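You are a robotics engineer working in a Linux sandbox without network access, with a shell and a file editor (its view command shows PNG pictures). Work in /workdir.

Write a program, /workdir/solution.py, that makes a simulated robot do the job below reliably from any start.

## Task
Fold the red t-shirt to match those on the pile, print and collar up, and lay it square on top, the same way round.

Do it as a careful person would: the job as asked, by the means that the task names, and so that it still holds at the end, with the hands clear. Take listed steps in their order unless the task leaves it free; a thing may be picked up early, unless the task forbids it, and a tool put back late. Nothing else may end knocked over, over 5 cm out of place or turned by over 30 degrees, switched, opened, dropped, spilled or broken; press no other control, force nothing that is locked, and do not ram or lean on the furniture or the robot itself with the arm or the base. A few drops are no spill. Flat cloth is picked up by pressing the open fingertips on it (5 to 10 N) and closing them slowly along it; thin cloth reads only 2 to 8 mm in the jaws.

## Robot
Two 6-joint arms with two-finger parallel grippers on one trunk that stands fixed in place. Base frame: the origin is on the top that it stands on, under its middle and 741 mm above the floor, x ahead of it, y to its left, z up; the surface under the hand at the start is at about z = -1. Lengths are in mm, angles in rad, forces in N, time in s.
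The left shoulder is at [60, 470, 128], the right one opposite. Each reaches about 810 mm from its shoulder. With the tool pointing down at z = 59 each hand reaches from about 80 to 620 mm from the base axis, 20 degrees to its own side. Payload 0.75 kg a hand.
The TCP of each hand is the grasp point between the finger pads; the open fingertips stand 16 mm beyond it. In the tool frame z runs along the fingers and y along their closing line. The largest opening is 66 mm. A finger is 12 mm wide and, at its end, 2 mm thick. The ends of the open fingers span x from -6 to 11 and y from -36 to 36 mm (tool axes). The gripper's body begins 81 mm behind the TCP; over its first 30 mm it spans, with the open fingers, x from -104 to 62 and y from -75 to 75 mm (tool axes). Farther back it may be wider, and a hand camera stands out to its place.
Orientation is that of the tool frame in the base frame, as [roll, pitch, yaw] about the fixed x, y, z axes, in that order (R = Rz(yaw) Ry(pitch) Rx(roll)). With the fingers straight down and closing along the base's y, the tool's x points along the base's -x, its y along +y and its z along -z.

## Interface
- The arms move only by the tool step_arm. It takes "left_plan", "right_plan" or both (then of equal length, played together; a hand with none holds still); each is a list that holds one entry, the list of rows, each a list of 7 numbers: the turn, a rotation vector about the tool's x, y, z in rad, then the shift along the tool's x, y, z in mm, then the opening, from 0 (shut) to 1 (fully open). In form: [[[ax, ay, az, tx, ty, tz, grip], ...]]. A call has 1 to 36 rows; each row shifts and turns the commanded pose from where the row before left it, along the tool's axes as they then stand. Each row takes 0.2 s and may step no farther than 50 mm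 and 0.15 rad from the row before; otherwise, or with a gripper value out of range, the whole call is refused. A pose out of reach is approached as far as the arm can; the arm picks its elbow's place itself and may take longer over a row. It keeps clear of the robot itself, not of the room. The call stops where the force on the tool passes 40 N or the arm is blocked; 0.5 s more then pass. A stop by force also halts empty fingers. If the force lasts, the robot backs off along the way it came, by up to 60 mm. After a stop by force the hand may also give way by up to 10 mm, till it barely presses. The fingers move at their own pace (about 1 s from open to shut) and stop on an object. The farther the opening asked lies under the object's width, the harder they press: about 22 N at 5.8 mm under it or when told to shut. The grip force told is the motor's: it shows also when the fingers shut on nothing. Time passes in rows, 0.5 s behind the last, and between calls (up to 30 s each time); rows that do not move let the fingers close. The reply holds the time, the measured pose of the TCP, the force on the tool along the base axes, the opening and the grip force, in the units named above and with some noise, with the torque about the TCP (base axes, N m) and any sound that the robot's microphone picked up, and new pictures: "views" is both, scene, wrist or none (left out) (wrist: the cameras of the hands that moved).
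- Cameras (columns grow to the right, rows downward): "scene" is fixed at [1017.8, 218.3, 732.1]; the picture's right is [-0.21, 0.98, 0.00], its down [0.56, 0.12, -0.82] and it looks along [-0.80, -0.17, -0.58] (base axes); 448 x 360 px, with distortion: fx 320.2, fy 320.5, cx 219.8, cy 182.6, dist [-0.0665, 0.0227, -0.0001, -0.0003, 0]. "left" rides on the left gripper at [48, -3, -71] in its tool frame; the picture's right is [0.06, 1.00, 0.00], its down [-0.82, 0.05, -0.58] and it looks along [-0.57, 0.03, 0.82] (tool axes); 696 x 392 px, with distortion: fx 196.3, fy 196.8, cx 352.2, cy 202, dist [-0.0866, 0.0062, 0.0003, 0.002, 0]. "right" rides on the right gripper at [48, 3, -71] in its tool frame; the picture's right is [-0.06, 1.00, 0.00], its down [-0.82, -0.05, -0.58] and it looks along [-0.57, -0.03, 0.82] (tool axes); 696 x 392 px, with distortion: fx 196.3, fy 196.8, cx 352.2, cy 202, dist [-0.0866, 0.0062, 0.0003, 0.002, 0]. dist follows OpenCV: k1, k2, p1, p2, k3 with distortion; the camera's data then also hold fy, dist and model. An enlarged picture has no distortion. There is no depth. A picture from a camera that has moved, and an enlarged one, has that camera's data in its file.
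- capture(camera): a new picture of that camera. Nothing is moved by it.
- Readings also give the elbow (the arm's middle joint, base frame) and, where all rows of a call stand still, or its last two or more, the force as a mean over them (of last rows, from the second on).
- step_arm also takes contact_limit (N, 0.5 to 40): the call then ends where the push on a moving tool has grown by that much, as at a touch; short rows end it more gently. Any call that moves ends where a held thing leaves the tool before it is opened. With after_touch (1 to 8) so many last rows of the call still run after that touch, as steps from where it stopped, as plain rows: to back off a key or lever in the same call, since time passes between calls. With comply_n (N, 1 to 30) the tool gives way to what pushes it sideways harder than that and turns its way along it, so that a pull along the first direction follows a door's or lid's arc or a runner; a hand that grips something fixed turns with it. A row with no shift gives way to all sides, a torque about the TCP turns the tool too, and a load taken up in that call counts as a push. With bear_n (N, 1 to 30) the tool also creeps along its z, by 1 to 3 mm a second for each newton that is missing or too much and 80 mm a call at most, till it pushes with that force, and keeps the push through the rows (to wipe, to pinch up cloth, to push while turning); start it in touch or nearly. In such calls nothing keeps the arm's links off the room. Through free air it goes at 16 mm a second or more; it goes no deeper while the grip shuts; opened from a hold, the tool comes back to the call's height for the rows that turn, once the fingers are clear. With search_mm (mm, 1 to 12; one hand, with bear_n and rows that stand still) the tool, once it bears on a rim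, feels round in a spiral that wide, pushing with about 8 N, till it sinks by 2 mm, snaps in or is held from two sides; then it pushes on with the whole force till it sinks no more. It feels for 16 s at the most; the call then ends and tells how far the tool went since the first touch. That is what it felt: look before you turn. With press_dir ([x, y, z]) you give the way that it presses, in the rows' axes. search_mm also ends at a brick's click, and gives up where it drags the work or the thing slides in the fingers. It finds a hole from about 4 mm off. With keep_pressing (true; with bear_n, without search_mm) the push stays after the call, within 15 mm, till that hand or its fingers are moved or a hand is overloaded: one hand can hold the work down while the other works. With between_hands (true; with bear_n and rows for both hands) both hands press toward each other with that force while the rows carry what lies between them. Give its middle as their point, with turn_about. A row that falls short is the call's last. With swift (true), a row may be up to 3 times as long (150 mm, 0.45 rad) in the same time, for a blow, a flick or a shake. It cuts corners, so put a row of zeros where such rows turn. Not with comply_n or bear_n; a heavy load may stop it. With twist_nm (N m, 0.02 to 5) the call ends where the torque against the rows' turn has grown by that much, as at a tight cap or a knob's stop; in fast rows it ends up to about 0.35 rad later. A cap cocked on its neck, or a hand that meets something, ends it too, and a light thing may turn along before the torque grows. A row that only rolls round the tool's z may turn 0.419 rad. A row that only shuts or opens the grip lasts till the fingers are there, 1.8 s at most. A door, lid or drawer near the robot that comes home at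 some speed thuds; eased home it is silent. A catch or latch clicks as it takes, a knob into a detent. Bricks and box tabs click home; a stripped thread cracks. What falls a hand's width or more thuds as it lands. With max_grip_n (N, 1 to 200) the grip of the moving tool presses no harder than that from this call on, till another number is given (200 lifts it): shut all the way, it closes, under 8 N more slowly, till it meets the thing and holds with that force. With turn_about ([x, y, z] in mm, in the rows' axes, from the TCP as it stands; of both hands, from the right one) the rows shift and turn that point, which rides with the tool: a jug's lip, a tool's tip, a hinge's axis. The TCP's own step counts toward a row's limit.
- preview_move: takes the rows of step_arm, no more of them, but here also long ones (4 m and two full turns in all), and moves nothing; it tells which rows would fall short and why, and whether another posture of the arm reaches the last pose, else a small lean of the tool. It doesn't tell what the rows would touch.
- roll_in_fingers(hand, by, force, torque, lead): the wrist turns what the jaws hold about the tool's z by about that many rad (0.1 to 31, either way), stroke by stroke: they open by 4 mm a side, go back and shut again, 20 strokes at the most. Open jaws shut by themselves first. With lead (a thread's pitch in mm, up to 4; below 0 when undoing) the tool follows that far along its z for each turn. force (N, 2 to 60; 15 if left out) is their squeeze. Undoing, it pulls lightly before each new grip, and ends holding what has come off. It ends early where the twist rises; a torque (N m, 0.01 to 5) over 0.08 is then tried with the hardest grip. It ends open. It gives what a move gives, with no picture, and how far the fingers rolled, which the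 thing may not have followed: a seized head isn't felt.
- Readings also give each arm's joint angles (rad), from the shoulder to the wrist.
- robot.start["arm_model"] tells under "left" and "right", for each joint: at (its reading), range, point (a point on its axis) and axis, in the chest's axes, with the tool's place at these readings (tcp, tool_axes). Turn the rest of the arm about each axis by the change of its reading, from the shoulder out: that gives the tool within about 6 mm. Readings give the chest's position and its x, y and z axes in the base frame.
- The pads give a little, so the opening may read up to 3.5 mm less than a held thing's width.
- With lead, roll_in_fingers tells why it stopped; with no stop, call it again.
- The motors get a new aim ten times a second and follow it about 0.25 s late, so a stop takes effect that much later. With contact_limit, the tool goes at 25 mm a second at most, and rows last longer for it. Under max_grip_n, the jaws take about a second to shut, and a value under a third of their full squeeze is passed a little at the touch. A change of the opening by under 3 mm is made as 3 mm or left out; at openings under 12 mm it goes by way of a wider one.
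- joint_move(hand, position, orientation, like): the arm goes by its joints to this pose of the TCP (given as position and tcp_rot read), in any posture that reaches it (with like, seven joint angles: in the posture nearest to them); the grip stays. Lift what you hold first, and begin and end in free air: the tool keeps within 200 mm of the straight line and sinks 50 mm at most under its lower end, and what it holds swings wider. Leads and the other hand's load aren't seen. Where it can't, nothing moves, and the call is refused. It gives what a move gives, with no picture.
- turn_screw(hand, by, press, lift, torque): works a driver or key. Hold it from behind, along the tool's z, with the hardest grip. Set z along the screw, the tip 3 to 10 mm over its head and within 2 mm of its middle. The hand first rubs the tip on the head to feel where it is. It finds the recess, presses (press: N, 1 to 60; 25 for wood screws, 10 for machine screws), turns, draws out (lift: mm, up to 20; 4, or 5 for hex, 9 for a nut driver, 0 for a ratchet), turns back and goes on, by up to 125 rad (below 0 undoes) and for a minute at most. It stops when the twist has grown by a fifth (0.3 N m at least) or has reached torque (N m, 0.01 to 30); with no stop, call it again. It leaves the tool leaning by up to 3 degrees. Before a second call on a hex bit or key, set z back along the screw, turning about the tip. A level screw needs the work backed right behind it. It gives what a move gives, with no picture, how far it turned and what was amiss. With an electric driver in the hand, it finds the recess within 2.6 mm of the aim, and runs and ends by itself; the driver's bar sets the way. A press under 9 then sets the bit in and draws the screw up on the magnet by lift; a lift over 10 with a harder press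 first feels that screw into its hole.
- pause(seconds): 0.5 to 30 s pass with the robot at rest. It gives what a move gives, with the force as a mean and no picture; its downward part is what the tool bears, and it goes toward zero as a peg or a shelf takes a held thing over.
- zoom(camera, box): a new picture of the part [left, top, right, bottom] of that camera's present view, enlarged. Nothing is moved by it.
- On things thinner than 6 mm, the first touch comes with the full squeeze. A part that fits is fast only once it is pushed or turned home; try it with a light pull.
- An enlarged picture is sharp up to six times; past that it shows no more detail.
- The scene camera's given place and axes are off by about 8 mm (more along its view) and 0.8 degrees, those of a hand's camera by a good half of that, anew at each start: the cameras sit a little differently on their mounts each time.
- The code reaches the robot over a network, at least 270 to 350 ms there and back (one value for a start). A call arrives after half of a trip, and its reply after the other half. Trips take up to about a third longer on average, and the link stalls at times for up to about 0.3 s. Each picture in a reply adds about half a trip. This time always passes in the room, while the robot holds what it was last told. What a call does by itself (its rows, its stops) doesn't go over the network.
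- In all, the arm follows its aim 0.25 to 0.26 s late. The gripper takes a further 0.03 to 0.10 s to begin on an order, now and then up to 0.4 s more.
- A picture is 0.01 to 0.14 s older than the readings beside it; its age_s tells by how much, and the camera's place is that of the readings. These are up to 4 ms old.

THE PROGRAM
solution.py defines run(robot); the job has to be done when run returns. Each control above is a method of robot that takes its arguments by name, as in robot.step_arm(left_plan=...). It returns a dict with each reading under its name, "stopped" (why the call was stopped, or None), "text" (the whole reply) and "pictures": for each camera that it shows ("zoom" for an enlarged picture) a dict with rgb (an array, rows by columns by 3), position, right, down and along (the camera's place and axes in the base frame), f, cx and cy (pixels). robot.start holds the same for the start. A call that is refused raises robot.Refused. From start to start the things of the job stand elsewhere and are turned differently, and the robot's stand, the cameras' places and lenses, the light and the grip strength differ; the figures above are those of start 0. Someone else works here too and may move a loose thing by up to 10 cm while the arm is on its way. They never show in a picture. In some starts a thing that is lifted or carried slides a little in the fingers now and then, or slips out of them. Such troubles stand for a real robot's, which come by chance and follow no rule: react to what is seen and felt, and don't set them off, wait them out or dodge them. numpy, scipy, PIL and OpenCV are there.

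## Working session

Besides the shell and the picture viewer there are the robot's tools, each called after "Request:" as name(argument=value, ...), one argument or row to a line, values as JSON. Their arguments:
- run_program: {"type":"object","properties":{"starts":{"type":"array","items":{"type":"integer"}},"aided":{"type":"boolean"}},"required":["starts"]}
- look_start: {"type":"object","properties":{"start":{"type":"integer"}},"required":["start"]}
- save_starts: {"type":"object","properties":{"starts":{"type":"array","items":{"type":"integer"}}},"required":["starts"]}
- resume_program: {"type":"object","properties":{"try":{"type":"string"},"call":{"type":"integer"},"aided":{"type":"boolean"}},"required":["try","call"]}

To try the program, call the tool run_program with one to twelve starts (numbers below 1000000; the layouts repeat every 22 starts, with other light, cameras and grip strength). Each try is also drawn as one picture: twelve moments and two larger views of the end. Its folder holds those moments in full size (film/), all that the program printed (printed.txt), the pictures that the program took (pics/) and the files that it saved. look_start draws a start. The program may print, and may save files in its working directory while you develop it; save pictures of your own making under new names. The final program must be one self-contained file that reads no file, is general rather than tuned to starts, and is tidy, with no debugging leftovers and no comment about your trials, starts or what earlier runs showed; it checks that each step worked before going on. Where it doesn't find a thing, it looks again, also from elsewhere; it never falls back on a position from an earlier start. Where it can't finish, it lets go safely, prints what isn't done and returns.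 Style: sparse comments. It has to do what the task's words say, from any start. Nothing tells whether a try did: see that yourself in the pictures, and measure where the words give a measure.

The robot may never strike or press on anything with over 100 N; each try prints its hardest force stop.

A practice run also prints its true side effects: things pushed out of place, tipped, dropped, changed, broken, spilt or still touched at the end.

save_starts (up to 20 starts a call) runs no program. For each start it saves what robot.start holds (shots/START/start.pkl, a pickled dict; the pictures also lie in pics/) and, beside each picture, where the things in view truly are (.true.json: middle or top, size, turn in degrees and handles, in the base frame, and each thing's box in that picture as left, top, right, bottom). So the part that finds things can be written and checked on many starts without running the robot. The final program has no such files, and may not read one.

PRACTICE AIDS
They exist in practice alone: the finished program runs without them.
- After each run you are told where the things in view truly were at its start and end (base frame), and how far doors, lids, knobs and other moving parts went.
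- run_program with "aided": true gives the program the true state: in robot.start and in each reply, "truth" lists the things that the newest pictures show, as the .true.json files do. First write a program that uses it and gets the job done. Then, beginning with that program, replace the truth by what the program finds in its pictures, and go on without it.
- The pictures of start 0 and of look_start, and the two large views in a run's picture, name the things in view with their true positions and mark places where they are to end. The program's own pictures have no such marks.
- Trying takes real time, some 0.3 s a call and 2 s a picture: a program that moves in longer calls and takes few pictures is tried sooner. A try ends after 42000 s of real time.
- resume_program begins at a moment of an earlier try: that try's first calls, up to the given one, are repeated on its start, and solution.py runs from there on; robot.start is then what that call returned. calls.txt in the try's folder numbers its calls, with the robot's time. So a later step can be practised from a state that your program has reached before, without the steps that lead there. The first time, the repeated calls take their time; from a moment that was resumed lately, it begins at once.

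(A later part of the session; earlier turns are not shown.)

```bash
cd /workdir && cat src/d_job.py
```

```text
# ---------------------------------------------------------------- the steps of the job

BODY_WIDTH, BODY_LENGTH, SLEEVE_REACH = 345.0, 465.0, 90.0
SHOULDER_TIP, SHOULDER_SLOPE = 394.0, 0.64
COLLAR_LINE = np.linspace([-70, BODY_LENGTH], [70 - BODY_WIDTH, BODY_LENGTH], 8)
GYRATION = 90.0
VAR = {'tilt': 1.35, 'wide': 425, 'edge': -5, 'collar_bite': 38, 'side_bite': 26, 'extra': 16}


def tip_grip(tip, turn):
    grip = Grip(tip[0] - 20 * tip[1], [heading(angle_of(tip[1]) + np.pi / 2)], 0.8, 50)
    grip.turn = turn
    return grip


def partly(yaws, grips, share):
    """The hands' yaws when they have made only a share of their turns."""
    return {h: yaws[h] - (1 - share) * grip.turn for h, grip in grips.items()}


class Job(Bench):
    @property
    def hands(self):
        """The hand on the pile's side, and the other one."""
        return HANDS if self.pile.centre[1] > 0 else HANDS[::-1]

    @property
    def strip_width(self):
        """Soft creases open a little, so they are laid closer together than the pile is wide."""
        return self.pile.width - 10

    def take(self, grips, *legs, **limits):
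        """Pinches the cloth, unless the arms could not carry it along the legs."""
        states = self.plan(grips, *legs, **limits)
        if states:
            self.pinch(states, grips)
        return bool(states)

    def handle(self, grips, *legs, **limits):
        if not self.take(grips, *legs, **limits):
            return False
        for leg in legs:
            self.carry(*leg(self.yaws))
        self.let_go()
        return True

    def tip_pairs(self):
        """Pairs of tips for the left and right hand. Sleeves and hem corners lie far apart and away from the print."""
        ink = sum(cloth_map(self.views, self.level + z)[1] for z in (10, 25, 40)) * morph(self.mask, cv2.MORPH_DILATE, 10)
        near_print = cv2.GaussianBlur(ink, (0, 0), 45 / CELL)
        near_print /= near_print.max() + 1e-3

        def merit(pair):
            left, right = pair
            apart = left[0] - right[0]
            return (np.linalg.norm(apart) + 20 * unit(apart)[1] - 300 * (left[2] + right[2])
                    - 200 * sample(near_print, [left[0], right[0]]).sum())

        pairs = [p for p in itertools.permutations(tips(self.mask), 2) if unit(p[0][0] - p[1][0])[1] > -0.3]
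        dbg("pairs", [(round(merit(p)), p[0][0].round().tolist(), p[1][0].round().tolist()) for p in sorted(pairs, key=merit, reverse=True)[:3]])  #D
        return [dict(zip(HANDS, p)) for p in sorted(pairs, key=merit, reverse=True)]

    def find_place(self, angles, handed, resting, border, reaches):
        """The frame that keeps resting points on the table, a border off the pile and (hand, point, least, most) in reach."""
        origins = GRID[::3, ::3].reshape(-1, 2)
        origins = origins[(origins[:, 0] > 60) & (abs(origins[:, 1]) < 480)]
        options = []
        for angle in angles:
            frame = Flank([0, 0], angle, handed)
            cost = 3 * np.maximum(15 - self.table_room(origins[:, None] + frame.place(resting)).min(axis=1), 0)
            if len(border):
                cost += np.maximum(45 - self.pile.distance(origins[:, None] + frame.place(border)).min(axis=1), 0) ** 2 / 100
            for hand, point, least, most in reaches:
                points = origins + frame.place(point)
                distance = reach(hand, points)
                cramped = np.maximum(np.maximum(160 - np.linalg.norm(points, axis=1), 90 - points[:, 0]), 0)
                cost += ((distance - distance.clip(least, most)) ** 2 + cramped ** 2) / 40
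                cost += 0.03 * abs(distance - distance.clip(least + 60, most - 80))
            options.append(Flank(origins[cost.argmin()], angle, handed))
            options[-1].cost = cost.min() + 15 * abs(angle - np.mean(angles))
        return min(options, key=lambda frame: frame.cost)

    def lane(self, length, span, border, grips):
        """A place to lay the shirt out, away from the robot, so that the hands get at the next (hand, point) grips."""
        inner, outer = self.hands
        reaches = [(h, [way * span / 2, up], least, most) for h, way in ((inner, 1), (outer, -1))
                   for up, least, most in ((-20, 190, 680), (length - BITE, 230, 725))]
        resting = [[-60, 0], [60, 0], [-BODY_WIDTH / 2, length], [80, length - 15]]
        return self.find_place(-SIDE[inner] * np.radians(np.arange(-5, 56, 5)), SIDE[inner], resting,
                               [*border, [0, 0], [0, length / 2]], reaches + [(h, p, 245, 680) for h, p in grips])

    def across(self, lane, up, z, span, yaws, tilt=0.0):
        """A stop with the hands across a lane. Tilt lowers the one on the pile's side."""
        return self.holding({h: (*lane.place([half * np.cos(tilt), up]), z - half * np.sin(tilt))
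                             for h, half in zip(self.hands, (span / 2, -span / 2))}, yaws, spread=0.65 * abs(tilt))

    def shake_out(self, pair):
        """Lifts the shirt by two tips, holds one above the other so that it unrolls, and lays it down."""
        lane = self.lane(335, VAR['wide'], np.linspace([175, -40], [240, 310], 5), zip(self.hands, ([150, 0], [-150, 0])))
        grips = {h: tip_grip(tip, wrap(lane.angle + SIDE[h] * np.pi / 2 - angle_of(tip[1]))) for h, tip in pair.items()}
        span = np.linalg.norm(grips["left"].point - grips["right"].point)
        wide = max(span, VAR['wide'])

        def lift(yaws):
            aloft = Flank([320, -210 * lane.handed], 0, lane.handed)
            return [self.across(aloft, 0, 200, span, yaws), self.across(aloft, 0, 340, wide - 20, yaws, 0.7),
                    self.across(aloft, 0, 400, wide - 15, yaws, VAR['tilt']), {"rows": 2},
                    self.across(aloft, 0, 440, wide - 10, yaws, 0.7), self.across(lane, 100, 450, wide, yaws)]

        def lay(yaws):
            return [self.across(lane, up, z, wide, yaws) for up, z in ((-20, 400), (-20, 330), (300, 50), (315, 30), (290, 12))]

        dbg("shake_out", lane.corner, np.degrees(lane.angle).round(), round(lane.cost))  #D
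        return self.handle(grips, lift, lay, dearest=1.5)

    def spread_out(self, flank):
        """Hangs the shirt up by its hem, so that the shoulders fall open, and lays it out, pleated where room is short."""
        inner, outer = self.hands
        span = min(flank.width, BODY_WIDTH + 5) - 2 * BITE
        lanes = {length: self.lane(length, span, [[170, 25], [210, 140], [160, 240], [160, length]],
                                   [(h, [way * 160, up]) for h, up in ((inner, 85), (outer, length - 15)) for way in (1, -1)])
                 for length in (330, 360, 390, BODY_LENGTH)}
        length, lane = min(lanes.items(), key=lambda item: item[1].cost - 0.25 * item[0])
        corners = sorted((edge_near(self.mask, flank.place([out, 0])) for out in (-BITE, BITE - flank.width)),
                         key=lambda p: p @ heading(lane.angle - np.pi / 2))
        grips = {h: EdgeGrip(p + BITE * flank.up, -flank.up, unit(p - q)) for h, p, q in zip(HANDS, corners, corners[::-1])}
        grips["left"].turn = grips["right"].turn = turn = wrap(lane.angle + np.pi / 2 - angle_of(corners[0] - corners[1]))
        hang, pleat = BODY_LENGTH - BITE + 10, (BODY_LENGTH - length) / 2

        def lift(yaws):
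            start = np.mean(corners, axis=0) + 100 * flank.up
            return [self.across(Flank(start + share * (lane.corner - start), lane.angle - (1 - share) * turn, lane.handed),
                                0, z, span, partly(yaws, grips, share)) for share, z in ((0, 250), (0.3, 440), (0.7, 490), (1, 480))]

        def lay(yaws):
            ahead = length - 80
            return [self.across(lane, up, z, span, yaws) for up, z in (
                (-20, hang), (ahead, hang - ahead), (ahead - pleat, hang - ahead - pleat), (length - BITE, 15))]

        dbg("spread_out", lane.corner, np.degrees(lane.angle).round(), length, round(lane.cost), round(span))  #D
        return self.handle(grips, lift, lay)

    def draw_in(self, tip):
        """Draws the shirt by a tip to where both hands reach it."""
        spots = GRID[::4, ::4].reshape(-1, 2)
        goal = spots[np.argmin(np.linalg.norm(spots - [290, 0], axis=1) + 5 * np.maximum(50 - self.room(spots), 0))]
        hand = min(HANDS, key=lambda h: reach(h, tip[0]))
        turn = np.clip(wrap(angle_of(goal - GRID[self.mask].mean(axis=0)) - angle_of(tip[1])), -1, 1)
        dbg("draw_in", tip[0], goal)  #D
        return self.handle({hand: tip_grip(tip, turn)},
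                           lambda yaws: [self.holding({hand: (*goal, z)}, yaws, step=35) for z in (35, 10)])

    def folding_place(self, border=COLLAR_LINE):
        """Where the far side of the shirt should lie for folding: collar toward the pile, all of it within reach."""
        sleeve_hand, hem_hand = self.hands
        side = SIDE[sleeve_hand]
        crease = (self.pile.width - BODY_WIDTH) / 2
        resting = [[crease - 35, 0], [crease, BODY_LENGTH - 30], [20 - BODY_WIDTH, 20], [-BODY_WIDTH - SLEEVE_REACH, 320]]
        reaches = [(hem_hand, [10 - BODY_WIDTH, BITE], 235, 600), (sleeve_hand, [-BODY_WIDTH - 25, 370], 0, 620),
                   (sleeve_hand, [-20, 370], 0, 680), (hem_hand, [crease - 15, BODY_LENGTH - 40], 0, 635)]
        return self.find_place(side * np.radians(np.arange(86, 115, 4)), -side, resting, border, reaches)

    def hem_grip(self, flank):
        return EdgeGrip(edge_near(self.mask, flank.place([0, BITE])) - BITE * flank.out, flank.out, -flank.up)

    def turn_over(self, flank):
        """Lifts the shirt by a shoulder and a hem corner, lays it face down before the robot and folds that side in."""
        sleeve_hand, hem_hand = self.hands
        goal = self.folding_place()
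        out, up = flank.own(GRID[self.mask]).T
        upward = unit(np.array([SHOULDER_SLOPE, 1]))
        shoulder = flank.place([VAR['edge'], up[abs(out - VAR['edge']) < 3].max()])
        slant = flank.place(upward) - flank.corner
        grips = {hem_hand: self.hem_grip(flank), sleeve_hand: EdgeGrip(shoulder - BITE * slant, slant)}
        grips["left"].turn = grips["right"].turn = turn = wrap(goal.angle - flank.angle)
        held = {hem_hand: np.array([-BITE, BITE]),
                sleeve_hand: [VAR['edge'], SHOULDER_TIP - SHOULDER_SLOPE * VAR['edge']] - BITE * upward}
        run_up = next((d for d in range(75, 0, -5) if np.linalg.norm(goal.place([-BODY_WIDTH - d, held[sleeve_hand][1]])) > 135), 0)
        nearest = {hem_hand: -BODY_WIDTH, sleeve_hand: -BODY_WIDTH - run_up}

        def hanging(out, z, yaws, **pace):
            return self.holding({h: (*goal.place([np.clip(out, nearest[h], p[0]), p[1]]), max(z + p[0], 28))
                                 for h, p in held.items()}, yaws, **pace)

        def turning(share, z, yaws):
            middle = (1 - share) * (shoulder + grips[hem_hand].point - 200 * flank.out) / 2 + share * goal.place([-260, 200])
            frame = Flank(middle, flank.angle + share * turn, goal.handed)
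            return self.holding({h: (*frame.place([0, p[1] - 200]), z + p[0]) for h, p in held.items()}, partly(yaws, grips, share))

        def lift(yaws):
            return [turning(share, z, yaws) for share, z in ((0, 220), (0.25, 380), (0.5, 470), (0.75, 480), (1, 480))]

        def lay(yaws):
            return [hanging(-450, 450, yaws), hanging(-BODY_WIDTH, BODY_WIDTH + 15, yaws), hanging(-100, 110, yaws), hanging(50, 0, yaws, step=35)]

        def fold(yaws):
            return self.arc(goal, held, dict.fromkeys(HANDS, (self.strip_width - BODY_WIDTH) / 2), yaws)

        dbg("turn_over", goal.corner, np.degrees(goal.angle).round(), round(goal.cost), run_up, flank.own(shoulder).round())  #D
        return self.handle(grips, lift, lay, fold)

    def arc(self, flank, held, creases, yaws):
        """Stops that swing held points of a flank over a crease that runs along it."""
        stops = []
        for angle in np.radians([50, 90, 130, 160, 180]):
            points = {h: (*flank.place([creases[h] + (p[0] - creases[h]) * np.cos(angle), p[1]]),
                          18 + 0.7 * (p[0] - creases[h]) * np.sin(angle)) for h, p in held.items()}
            stops.append(self.holding(points, yaws, 0.16 * angle * flank.out, step=30))
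        return stops

    def fold_side(self, flank):
        """Folds the second side in by its hem corner and cuff, so that the shirt is as wide as the pile."""
        sleeve_hand, hem_hand = self.hands
        out, up = flank.own(GRID[self.mask]).T
        cuff = flank.place([out.max() - 38, up[abs(out - out.max() + 25) < 5].mean()])
        grips = {hem_hand: self.hem_grip(flank), sleeve_hand: EdgeGrip(cuff, flank.out, bite=34)}
        held = {h: flank.own(grip.point) for h, grip in grips.items()}
        rungs = np.arange(30, flank.length - 50, 10)
        slope, far = theilslopes([out[abs(up - r) < 5].min() for r in rungs], rungs, method="joint")[:2]
        creases = {h: far + slope * p[1] + self.strip_width for h, p in held.items()}
        held[sleeve_hand][1] += 6
        dbg("fold_side", held, creases)  #D
        return self.handle(grips, lambda yaws: self.arc(flank, held, creases, yaws))

    def sides_at(self, box, up):
        """Where the shirt's two sides lie across a box."""
        own = box.own(GRID[self.mask])
        return np.percentile(own[abs(own[:, 1] - up) < 8, 0], [0.5, 99.5])

    def fold_in_half(self, strip):
        """Lifts the shoulders, which draws the hem within reach, and lays them on it."""
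        own = strip.own(GRID[self.mask])
        collar, hem = np.percentile(own[:, 1], 99.8), -strip.length / 2
        near_first = sorted(self.sides_at(strip, collar - 65) + [17, -17], key=lambda a: a * strip.across[0])
        corners = {h: np.array([a, own[abs(own[:, 0] - a) < 4, 1].max()]) for h, a in zip(self.hands, near_first)}
        grips = {h: EdgeGrip(strip.place(p - [0, VAR['collar_bite']]), strip.up, bite=VAR['collar_bite'], leeway=0.3) for h, p in corners.items()}
        length = self.pile.length + VAR['extra']
        jut = 2 * length + 15 - (collar - hem)
        fold_edge = np.linspace([-strip.width / 2, collar - length], [strip.width / 2, collar - length], 7)
        draw = next((d for d in range(0, 260, 5) if self.pile.distance(strip.place(fold_edge + [0, d])).min() < 50
                     or max(reach(h, strip.place([p[0], hem + d])) for h, p in corners.items()) < 615), 260)

        def at(neck, z, yaws, lean=0.0):
            """A stop for the neck's place along the strip, were it to lie level."""
            return self.holding({h: (*strip.place([p[0], neck + collar - p[1] + VAR['collar_bite']]), z) for h, p in corners.items()},
                                yaws, lean * strip.up, step=32)

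        def lift(yaws):
            return [self.holding({h: (*strip.place(p + [0, draw - VAR['collar_bite'] - 75]), 150) for h, p in corners.items()}, yaws, step=32)]

        def lay(yaws, end=hem + draw):
            return [at(end - jut + back, z, yaws, lean) for back, z, lean in ((175, 175, 0), (75, 120, 0.1), (20, 60, 0.2), (0, 32, 0.3))]

        dbg("fold_in_half", strip.centre.round(), round(strip.width), round(strip.length), collar, corners, draw, jut)  #D
        if not self.take(grips, lift, lay):
            return False
        self.carry(*lift(self.yaws), views="both")
        seen = strip.own(GRID[cloth_map(self.pictures(), self.level + 8)[0]])
        seen = seen[(abs(seen[:, 0]) < strip.width / 2) & (abs(seen[:, 1] - hem - draw) < 90), 1]
        end = np.percentile(seen, 4) if len(seen) > 500 else hem + draw
        dbg("hem end", hem + draw, end)  #D
        dbg_map("drawn", self.pictures(), self.level + 8, [cloth_map(self.pictures(), self.level + 8)[0]], [strip.place([[-120, end], [120, end]])])  #D
        self.carry(*lay(self.yaws, end))
        self.let_go()
        return True

    def stack(self, packet):
        """Lifts the folded shirt by both sides of its open end, and lays it on the pile fold first."""
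        pile = self.pile
        up = packet.length / 2 - 58
        sides = dict(zip(HANDS, sorted(self.sides_at(packet, up), key=lambda a: -a * pile.across[1])))
        grips = {h: EdgeGrip(packet.place([a - np.sign(a) * VAR['side_bite'], up]), np.sign(a) * packet.across, bite=VAR['side_bite']) for h, a in sides.items()}
        grips["left"].turn = grips["right"].turn = turn = wrap(pile.angle - packet.angle)
        held = {h: a - np.sign(a) * (VAR['side_bite'] - 6) for h, a in sides.items()}
        top, hang = pile.height - self.level + 5, up + packet.length / 2

        def turning(share, yaws):
            frame = Box((1 - share) * packet.place([0, up - 0.6 * hang]) + share * pile.place([0, up - hang]), packet.angle + share * turn)
            return self.holding({h: (*frame.place([a, 0]), top + hang + 45) for h, a in held.items()}, partly(yaws, grips, share), step=30)

        def lift(yaws):
            return [turning(share, yaws) for share in np.linspace(0, 1, 5)]

        def lay(yaws):
            return [self.holding({h: (*pile.place([a, up - back]), top + z) for h, a in held.items()}, yaws, lean * pile.up, step=28)
                    for back, z, lean in [*np.linspace((hang, hang + 15, 0), (25, 55, 0.4), 4), (0, 18, 0.3)]]

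        dbg("stack", packet.centre, packet.angle, packet.width, packet.length, turn, sides)  #D
        return self.handle(grips, lift, lay)

    @staticmethod
    def awkwardness(pile):
        """By how much the corners of a pile miss the zone in which both hands work well."""
        misses = []
        for h in HANDS:
            across = SIDE[h] * np.sign(pile.across[1]) * (pile.width / 2 - 20)
            spots = pile.place([[across, pile.length / 2 - 55], [across, -pile.length / 2]])
            misses += [reach(h, spots) - reach(h, spots).clip(230, [650, 720]), np.maximum(140 - spots[:, 0], 0)]
        return np.linalg.norm(misses)

    def slides(self):
        """Arcs along which a push on one side moves the pile, as (effort, its poses, that side, the push's slant)."""
        pile = self.pile
        for face, slant, distance, turn in itertools.product(range(4), np.linspace(-0.3, 0.3, 5), range(15, 340, 15),
                                                             np.linspace(-0.9, 0.9, 19)):
            way = pile.angle + (face - 1) * np.pi / 2 + slant
            if GYRATION ** 2 * abs(turn) / distance + 110 * abs(slant) < (78, 62)[face % 2]:
                yield 0.1 * distance + 15 * abs(turn) + 20 * abs(slant), [
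                    Box(pile.centre + distance * k * np.sinc(turn * k / 2 / np.pi) * heading(way + turn * k / 2),
                        pile.angle + turn * k, pile.width, pile.length) for k in np.linspace(0, 1, 5)]

    def pushing(self, poses):
        """Stops at which the open fingertips of one hand push a box through its poses, or None."""
        first, way = poses[0], poses[2].own(poses[3].centre) - poses[2].own(poses[1].centre)
        inward = heading(np.round(angle_of(way) / np.pi * 2) * np.pi / 2)
        beside = GYRATION ** 2 * (poses[3].angle - poses[1].angle) * np.array([way[1], -way[0]]) / (way @ way)
        place = beside - way * (abs(inward) @ [first.width, first.length] / 2 + 5 + beside @ inward) / (way @ inward)
        steps = [(first, 45, 90), (first, 35, 10), *((p, 0, 10) for p in poses), (poses[-1], 20, 14), (poses[-1], 30, 90)]
        for lean, hand in itertools.product((0.35, 0.2, 0.6, 0.1), self.hands):
            ahead = bearing(hand, poses[2].place(place))
            yaw = ahead + wrap(angle_of(poses[2].place(inward) - poses[2].centre) + np.pi - ahead)
            states = [np.array([*p.place(place - back * inward), self.floor + z, yaw + p.angle - poses[2].angle,
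                                *lean * (p.place(inward) - p.centre), 1]) for p, back, z in steps]
            if all(inverse(hand, s, 1) is not None for s in states[1:-1]):
                states = [reaching(hand, s[:3], s[3], 1, s[4:6]) for s in states]
                if all(arm_balls(hand, s, STAND_BALLS) is not None for s in states):
                    return [{hand: s} for s in states]
        return None

    def shove(self, cost, both_ways=True):
        """Slides the pile to where cost is least, and from where it can be slid back. Returns False if no push helps."""
        keep_off = depth_in(self.mask)
        rim = np.array([p for p in itertools.product(np.linspace(-0.5, 0.5, 5), repeat=2) if 0.5 in np.abs(p)])

        def crowding(poses):
            points = np.concatenate([p.place(rim * [p.width, p.length]) for p in poses])
            return max(25 - self.table_room(points).min(), 0) + max(50 + sample(keep_off, points).max(), 0)

        present = cost(self.pile)
        options = [(cost(poses[-1]) + effort + 3 * crowding(poses[2:]), poses)
                   for effort, poses in self.slides() if cost(poses[-1]) < present - 10]
        for _, poses in sorted(options, key=lambda o: o[0])[:300]:
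            stops = self.pushing(poses)
            if stops and sample(keep_off, [s[:2] for stop in stops for s in stop.values()]).max() < -45 and (
                    not both_ways or self.pushing(poses[::-1])):
                dbg("shove", stops[2], round(present), round(cost(poses[-1])), poses[-1].centre.round(), np.degrees(poses[-1].angle).round())  #D
                self.arms.travel({h: self.aside(h) for h in HANDS} | stops[0], views="both")
                self.check_unmoved(self.pictures())
                self.arms.move(*(stop | {"step": 22} for stop in stops[1:]))
                self.pile.centre, lost = poses[-1].centre, self.pile
                self.look(poses[-1].centre)
                if self.pile is lost:
                    raise Setback("the pile is not where it was pushed")
                return True
        return False

    def shove_until(self, cost, enough, **options):
        for _ in range(4):
            if cost(self.pile) < enough or not self.shove(cost, **options):
                break

    def clear_folding_place(self):
        best = self.folding_place(border=())
        if self.folding_place().cost > best.cost + 12:
            self.shove_until(lambda pile: max(65 - pile.distance(best.place(COLLAR_LINE)).min(), 0) + 0.2 * self.awkwardness(pile), 35)

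    def misplacement(self, pile):
        return np.hypot(np.linalg.norm(pile.centre - self.home.centre), 80 * wrap(pile.angle - self.home.angle))

    def next_step(self):
        """Does what the shirt's present shape calls for, and returns its name."""
        side = SIDE[self.hands[0]]
        ink = area((self.ink > 0.4) & self.mask)
        box = fit_box(self.mask, side * np.pi / 2)
        dbg("box", box.centre.round(), np.degrees(box.angle).round(), round(box.width), round(box.length), round(area(self.mask) / box.width / box.length, 2), "ink", ink)  #D
        if abs(box.width - self.pile.width) < 50 and abs(area(self.mask) / (box.width * box.length) - 1) < 0.1:
            if ink > 2500 and abs(box.length - self.pile.length) < 45:
                self.shove_until(self.awkwardness, 55)
                if self.stack(fit_box(self.mask, box.angle + np.pi)):
                    self.stacked = True
                    return "stack"
            if ink < 600 and abs(box.length - BODY_LENGTH) < 45 and box.width < 245 and self.fold_in_half(box):
                return "half"
        found = sorted(flanks(self.mask), key=lambda f: f.misfit)
        dbg("flanks", [(f.corner.round().tolist(), round(np.degrees(f.angle)), f.handed, round(f.misfit), round(f.width), round(f.length), round(f.yoke)) for f in found])  #D
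        for flank in found:
            if ink < 600 and flank.length > BODY_LENGTH - 30 and flank.width < BODY_WIDTH - 40 and self.fold_side(flank):
                return "side"
        for flank in found:
            if flank.yoke > 85 and flank.handed == (side if ink > 1500 else -side):
                self.clear_folding_place()
                if self.turn_over(flank):
                    return "turn"
        for flank in found:
            if self.spread_out(flank):
                return "spread"
        pair = self.tip_pairs()[0]
        if self.shake_out(pair):
            return "shake"
        if any(self.draw_in(tip) for tip in sorted(pair.values(), key=lambda t: np.linalg.norm(t[0] - [290, 0]))):
            return "draw"
        raise Setback("the shirt is out of reach")
```

```bash
cd /workdir && cat src/b_see.py
```

```text
# ---------------------------------------------------------------- pictures

CELL = 2.5
CORNER = np.array([-150.0, -780.0])
GRID = CORNER + CELL * np.stack(np.indices((360, 625)), axis=-1)


def disc(radius):
    size = 2 * int(round(radius / CELL)) + 1
    return cv2.getStructuringElement(cv2.MORPH_ELLIPSE, (size, size))


def morph(mask, operation, radius):
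    return cv2.morphologyEx(mask.astype(np.uint8), operation, disc(radius)) > 0


def area(mask):
    return mask.sum() * CELL ** 2


def sample(image, points):
    """Values of a map of the table at points."""
    cells = np.moveaxis((np.atleast_2d(points) - CORNER) / CELL, -1, 0)
    return ndimage.map_coordinates(np.asarray(image, np.float32), cells, order=1, mode="nearest")


def depth_in(mask):
    """Distance to the mask's border: above zero inside, below zero outside."""
    inner, outer = (cv2.distanceTransform(m.astype(np.uint8), cv2.DIST_L2, 5) for m in (mask, ~mask))
    return CELL * np.where(mask, inner - 0.5, 0.5 - outer).clip(-999, 999)


def blobs(mask, least_area):
    labels, count = ndimage.label(mask)
    areas = np.bincount(labels.ravel(), minlength=count + 1)[1:] * CELL ** 2
    return [labels == i + 1 for i in np.argsort(-areas) if areas[i] > least_area]


def outline(mask):
    contours = cv2.findContours(mask.astype(np.uint8), cv2.RETR_EXTERNAL, cv2.CHAIN_APPROX_NONE)[0]
    return CORNER + CELL * max(contours, key=len)[:, 0, ::-1]


class View:
    """One picture, sorted into kinds of pixels, with the camera's place."""

    def __init__(self, camera, reply):
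        self.data = data = reply["pictures"][camera]
        self.camera = camera
        self.given = np.array(data["position"], float), np.stack([data[k] for k in ("right", "down", "along")], axis=1)
        self.position, self.axes = self.given

        # How the camera's pose depends on the 30 errors: joints and camera mount of each hand, scene camera.
        self.effect = np.zeros((6, 30))
        if camera in HANDS:
            first = 12 * HANDS.index(camera)
            self.effect[:, first:first + 6] = joint_effect(camera, joint_readings(camera, reply), self.position)
            self.effect[:, first + 6:first + 12] = np.kron(np.eye(2), read_pose(camera, reply)[1])
        else:
            self.effect[:, 24:] = np.eye(6)

        rgb = np.asarray(data["rgb"], np.float32)
        red, green, blue = cv2.split(np.log(cv2.GaussianBlur(rgb, (0, 0), 0.8) + 8))
        redness = red - green - 0.6 * (green - blue)
        self.grey = np.log(rgb.mean(axis=2) + 5)
        self.yellow = green - blue
        self.cloth = self.ink = dyed = morph((redness > 0.33) & (red > np.log(42)), cv2.MORPH_OPEN, CELL)
        if dyed.any():
            pale = ~dyed & (green > np.median(green[dyed]) + 0.35) & (green - blue < np.median((green - blue)[dyed]) + 0.04)
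            between, patches = morph(dyed, cv2.MORPH_CLOSE, 14 * CELL), ndimage.label(pale)[0]
            enclosed = np.bincount(patches.ravel(), between.ravel()) > 0.3 * np.bincount(patches.ravel())
            self.ink = pale & (between | enclosed[patches])
            self.cloth = ndimage.binary_fill_holes(morph(dyed | self.ink, cv2.MORPH_CLOSE, CELL))
        warm = cv2.GaussianBlur(red - blue, (0, 0), 1.3) > 0.25
        self.wood = morph(warm & (abs(redness - 0.03) < 0.15) & (red > np.log(55)), cv2.MORPH_CLOSE, CELL) & ~self.cloth
        dark = morph((red < np.log(85)) & (red - blue < 0.22), cv2.MORPH_OPEN, CELL)
        dark |= morph((red < np.log(62)) & ~dyed, cv2.MORPH_OPEN, 3 * CELL)
        self.clear = ~ndimage.binary_fill_holes(morph(dark, cv2.MORPH_DILATE, 3 * CELL))

    def correct(self, errors):
        change = self.effect @ errors
        self.position = self.given[0] + change[:3]
        self.axes = Rotation.from_rotvec(change[3:]).as_matrix() @ self.given[1]
        return self

    def pixels(self, points):
        local = (points - self.position) @ self.axes
        x, y = (local[..., i] / np.maximum(local[..., 2], 1e-3) for i in (0, 1))
        k1, k2, p1, p2, k3 = self.data["dist"]
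        r2 = np.minimum(x * x + y * y, 9)
        scale = 1 + r2 * (k1 + r2 * (k2 + r2 * k3))
        u = self.data["cx"] + self.data["f"] * (x * scale + 2 * p1 * x * y + p2 * (r2 + 2 * x * x))
        v = self.data["cy"] + self.data["fy"] * (y * scale + 2 * p2 * x * y + p1 * (r2 + 2 * y * y))
        return [np.where(r2 < 9, w, -99).astype(np.float32) for w in (u, v)]

    def from_above(self, height, *layers):
        """Layers of the picture as maps of a level plane, and last how steeply each cell is seen."""
        points = np.dstack([GRID, np.full(GRID.shape[:2], height)])
        u, v = self.pixels(points)
        steep = (self.position[2] - height) / np.linalg.norm(points - self.position, axis=2)
        return [cv2.remap(layer.astype(np.float32), u, v, cv2.INTER_LINEAR) for layer in layers] + [steep]


# ---------------------------------------------------------------- calibration on the table's grain

def grain(view, height):
    grey, wood, steep = view.from_above(height, view.grey, morph(view.wood, cv2.MORPH_ERODE, 2 * CELL))
    seen = morph((wood > 0.99) & (steep > 0.5), cv2.MORPH_ERODE, 8).astype(np.float32)
    fine, coarse = (cv2.GaussianBlur(grey * seen, (0, 0), s) / (cv2.GaussianBlur(seen, (0, 0), s) + 1e-6)
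                    for s in (0.8, 5))
    return np.clip(fine - coarse, -0.12, 0.12) * seen, seen


def match_grain(one, other, search, half=16):
    """Yields a place in one map, the same place in the other, and a weight matrix for their difference."""
    shared = cv2.blur(one[1] * other[1], (2 * half, 2 * half))[half:-half:20, half:-half:20]
    padded = np.pad(other[0], search)
    for i, j in 20 * np.argwhere(shared > 0.8):
        size = 2 * (half + search)
        score = cv2.matchTemplate(padded[i:i + size, j:j + size], one[0][i:i + 2 * half, j:j + 2 * half],
                                  cv2.TM_CCORR_NORMED)
        a, b = np.unravel_index(score.argmax(), score.shape)
        if not 0.5 < score[a, b] < 0.999 or min(a, b) < 1 or max(a, b) >= 2 * search:
            continue
        s = score[a - 1:a + 2, b - 1:b + 2].astype(float)
        mixed = (s[0, 2] + s[2, 0] - s[0, 0] - s[2, 2]) / 4
        curve = np.array([[2 * s[1, 1] - s[0, 1] - s[2, 1], mixed], [mixed, 2 * s[1, 1] - s[1, 0] - s[1, 2]]])
        if np.linalg.eigvalsh(curve)[0] > 2e-3:
            fine = np.linalg.solve(curve, [(s[2, 1] - s[0, 1]) / 2, (s[1, 2] - s[1, 0]) / 2]).clip(-1, 1)
            place = GRID[i + half, j + half]
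            yield place, place + CELL * (fine + [a, b] - search), np.linalg.cholesky(curve / (1.05 - s[1, 1])).T


def ground_points(views, index, rays, height):
    """Where rays meet the table, and how that changes with the 30 errors and the table's height."""
    origin = np.array([v.position for v in views])[index]
    way = np.einsum("nij,nj->ni", np.array([v.axes for v in views])[index], rays)
    way *= ((height - origin[:, 2]) / way[:, 2])[:, None]
    shift = np.dstack([np.tile(np.eye(2), (len(way), 1, 1)), -way[:, :2] / way[:, 2:]])
    turn = shift @ np.stack([np.cross(e, way) for e in np.eye(3)], axis=-1)
    slope = np.dstack([shift, turn]) @ np.array([v.effect for v in views])[index]
    return (origin + way)[:, :2], np.dstack([slope, -shift[:, :, 2]])


def calibrate(views):
    """The errors of joints and cameras, and the table's height, with which all views of the grain agree."""
    spread = np.array(([0.02] * 3 + [0.035] * 3 + [3.5] * 3 + [0.006] * 3) * 2 + [8] * 3 + [0.012] * 3 + [4.0])
    expected = np.r_[np.zeros(30), -4.0]
    x = expected.copy()
    for search, tolerances in ((22, (30, 20, 10, 10, 5, 5, 3, 3, 2)), (9, (4, 3, 2, 1, 1)), (4, (1, 1, 0.7, 0.7))):
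        maps = [grain(v, x[30]) for v in views]
        found = [(a, b, (np.r_[p, x[30]] - views[a].position) @ views[a].axes,
                  (np.r_[q, x[30]] - views[b].position) @ views[b].axes, weight)
                 for a, b in itertools.combinations(range(len(views)), 2)
                 for p, q, weight in match_grain(maps[a], maps[b], search)]
        if len(found) < 100:
            break
        a, b, rays_a, rays_b, weights = (np.array(column) for column in zip(*found))
        for tolerance in tolerances:
            (p, dp), (q, dq) = ground_points(views, a, rays_a, x[30]), ground_points(views, b, rays_b, x[30])
            miss = np.einsum("nij,nj->ni", weights, p - q)
            trust = 0.15 / np.sqrt(1 + (miss ** 2).sum(axis=1) / tolerance ** 2)
            slope = (weights @ (dp - dq) * trust[:, None, None]).reshape(-1, 31)
            x -= np.linalg.solve(slope.T @ slope + np.diag(spread ** -2),
                                 slope.T @ (miss * trust[:, None]).ravel() + (x - expected) / spread ** 2)
            for v in views:
                v.correct(x[:30])
        dbg("calibration", len(found), np.percentile(np.linalg.norm(p - q, axis=1), [25, 50, 75]).round(1), x[30].round(1))  #D
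    return x[:30], x[30]


# ---------------------------------------------------------------- what lies on the table

def cloth_map(views, height):
    """Cells of a level plane that no view shows to be free of cloth, and how much print each shows."""
    red, bare, white, seen = (np.zeros(GRID.shape[:2], np.float32) for _ in range(4))
    for v in views:
        inside, ink, clear, steep = v.from_above(height, v.cloth, v.ink, v.clear)
        weight = (clear > 0.99) * np.clip((steep - 0.35) / 0.3, 0, 1)
        red += weight * (inside > 0.5)
        bare += weight * (inside <= 0.5)
        white += weight * ink
        seen += weight
    cloth = morph((red > 0.2) & (bare < 0.7) & (bare < 0.5 * red), cv2.MORPH_OPEN, CELL)
    cloth = ndimage.binary_fill_holes(morph(cloth, cv2.MORPH_CLOSE, 2 * CELL))
    return cloth, white / (seen + 1e-6)


class Box:
    """A rectangle on the table. Its "up" points to the collar; own coordinates are (across, up)."""

    def __init__(self, centre, angle, width=0.0, length=0.0):
        self.centre, self.angle, self.width, self.length = np.array(centre, float), angle, width, length
        self.up, self.across = heading(angle), heading(angle - np.pi / 2)

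    def place(self, own):
        return self.centre + np.asarray(own) @ [self.across, self.up]

    def own(self, points):
        return (points - self.centre) @ np.transpose([self.across, self.up])

    def distance(self, points):
        beyond = abs(self.own(points)) - [self.width / 2, self.length / 2]
        return np.linalg.norm(np.maximum(beyond, 0), axis=-1) + np.minimum(beyond.max(axis=-1), 0)


def find_table(views, height):
    """The rectangle that holds the most of the table's colour and the least of any other."""
    votes, weights = np.zeros((2, *GRID.shape[:2]), np.float32)
    middle = Box([280, 0], 0, 700, 300).distance(GRID) < 0
    for hand in HANDS:
        maps = [v.from_above(height, v.yellow, v.clear & ~v.cloth) for v in views if v.camera == hand]
        maps = [(yellow, (clear > 0.99) * (steep > 0.45) * steep ** 2) for yellow, clear, steep in maps]
        usual = np.median(np.concatenate([yellow[middle & (weight > 0)] for yellow, weight in maps]))
        for yellow, weight in maps:
            votes += weight * np.clip(0.17 - abs(yellow - usual), -0.05, 0.05)
            weights += weight
    votes = (votes / (weights + 0.1) - 0.002).ravel()
    fits = []
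    for angle in np.radians(np.arange(-30, 31)):
        frame = Box([0, 0], angle)
        across, ahead = (frame.own(GRID).reshape(-1, 2) // 5).astype(int).T
        front, right, left = (np.cumsum(np.bincount(index[part], votes[part])) for index, part in (
            (ahead, (ahead > 35) & (abs(across) < 100)), (across, (ahead > 35) & (ahead < 90) & (across > 0)),
            (-across, (ahead > 35) & (ahead < 90) & (across < 0))))
        low, high = 5 * np.array([-left.argmax(), -10]), 5 * np.array([right.argmax() + 1, front.argmax() + 1])
        fits.append(Box(frame.place((low + high) / 2), angle, *(high - low)))
    return max(fits, key=lambda box: votes[((box.distance(GRID) < 0) & (GRID[..., 0] > 175)).ravel()].sum())


def fit_box(mask, rough_angle):
    """The rectangle whose sides run along most of a mask's outline."""
    edge = outline(mask)
    best = None
    for angle in rough_angle + np.radians(np.arange(-40, 41)):
        frame = Box(edge.mean(axis=0), angle)
        own = frame.own(edge)
        bounds = np.percentile(own, [10, 90], axis=0).ravel()
        values = own[:, [0, 1, 0, 1]]
        for _ in range(2):
            nearest = abs(values - bounds).argmin(axis=1)
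            bounds = np.array([np.median(values[nearest == k, k]) if (nearest == k).any() else bounds[k] for k in range(4)])
        cost = np.log1p((abs(values - bounds).min(axis=1) / 6) ** 2).mean()
        if best is None or cost < best[0]:
            best = cost, Box(frame.place((bounds[:2] + bounds[2:]) / 2), angle, *(bounds[2:] - bounds[:2] + CELL))
    return best[1]


def print_height(views, region, table):
    """The height at which the views agree best on the print inside a region."""
    def agreement(height):
        points = np.c_[GRID[region], np.full(region.sum(), height)][None, :30000]
        ink, seen = np.array([cv2.remap(np.dstack([v.ink, v.clear]).astype(np.float32), *v.pixels(points), cv2.INTER_LINEAR)[0]
                              for v in views if v.ink.any()]).transpose(2, 0, 1)
        return np.triu(ink @ ink.T, 1).sum() / (np.triu(ink @ seen.T + seen @ ink.T, 1).sum() + 1)
    return max(table + np.arange(4, 100, 2), key=agreement) if any(v.ink.any() for v in views) else table


def folded_top(views, blob, table, height=None):
    """The top face of what lies folded in a blob, with its height and print, or None if it shows no print."""
    near = morph(blob, cv2.MORPH_DILATE, 15)
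    height = height or print_height(views, depth_in(blob) > 0.3 * depth_in(blob).max(), table)
    ink = (cloth_map(views, height)[1] > 0.4) & near
    faces = blobs(cloth_map(views, height - 6)[0] & near, 15000)
    if area(ink) < 3000 or not faces:
        return None
    middle = GRID[ink].mean(axis=0)
    box = fit_box(faces[0], angle_of(GRID[faces[0]].mean(axis=0) - middle))
    box.height, box.mask, box.print = height, faces[0], middle
    return box


def tips(mask):
    """Corners that stick out of a mask, as (point, outward direction, share of a disc there that is cloth)."""
    edge = outline(mask)
    kernel = disc(45).astype(np.float32)
    share = sample(cv2.filter2D(mask.astype(np.float32), -1, kernel / kernel.sum()), edge)
    inside = GRID[mask]
    found = []
    for i in np.argsort(share):
        if share[i] < 0.42 and all(np.linalg.norm(edge[i] - t[0]) > 70 for t in found):
            near = inside[np.linalg.norm(inside - edge[i], axis=1) < 45]
            found.append((edge[i], unit(edge[i] - near.mean(axis=0)), share[i]))
    return found


class Flank:
    """One side of a spread shirt. Own coordinates run from its hem corner: (outward, toward the collar)."""

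    def __init__(self, corner, angle, handed):
        self.corner, self.angle, self.handed = np.array(corner, float), angle, handed
        self.up, self.out = heading(angle), heading(angle + handed * np.pi / 2)

    def place(self, own):
        return self.corner + np.asarray(own) @ [self.out, self.up]

    def own(self, points):
        return (points - self.corner) @ np.transpose([self.out, self.up])


def fit_flank(depth, rough):
    """Fits the hem and the side seam near a hem corner, and notes how well they run along the outline."""
    edges = np.r_[np.linspace([0, 15], [0, 110], 16), np.linspace([-20, 0], [-235, 0], 16)]

    def moved(x):
        return Flank(rough.corner + x[:2], rough.angle + x[2] / 150, rough.handed)

    best = minimize(lambda x: np.log1p((sample(depth, moved(x).place(edges)) / 5) ** 2).mean(), np.zeros(3),
                    method="Nelder-Mead", options={"initial_simplex": 12 * np.eye(4, 3), "xatol": 0.3, "fatol": 0.01})
    flank = moved(best.x)
    flank.misfit = np.percentile(abs(sample(depth, flank.place(edges))).reshape(2, -1), 80, axis=1).max()
    return flank


def flanks(mask):
    """All sides of a mask that show a hem corner, a straight seam and a sleeve beyond it."""
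    depth, found = depth_in(mask), []
    for (point, outward, _), handed in itertools.product(tips(mask), (1, -1)):
        flank = fit_flank(depth, Flank(point, angle_of(outward) - handed * 0.75 * np.pi, handed))
        out, up = flank.own(GRID[mask]).T
        lower, middle, sleeve = (up > 20) & (up < 90), abs(out + 140) < 60, out > 22
        if flank.misfit < 9 and lower.any() and middle.any() and area(sleeve) > 700:
            flank.width, flank.length = -np.percentile(out[lower], 1), np.percentile(up[middle], 99.5)
            flank.yoke = flank.length - np.median(up[sleeve])
            hem = abs(sample(depth, flank.place(np.linspace([-20, 0], [25 - flank.width, 0], 20))))
            if 245 < flank.width < 375 and hem.max() < 20 and 120 < np.median(up[sleeve]) < 430 and flank.length > 220:
                found.append(flank)
    return found


def edge_near(mask, point):
    edge = ndimage.gaussian_filter1d(outline(mask), 4, axis=0, mode="wrap")
    return edge[np.linalg.norm(edge - point, axis=1).argmin()]
```

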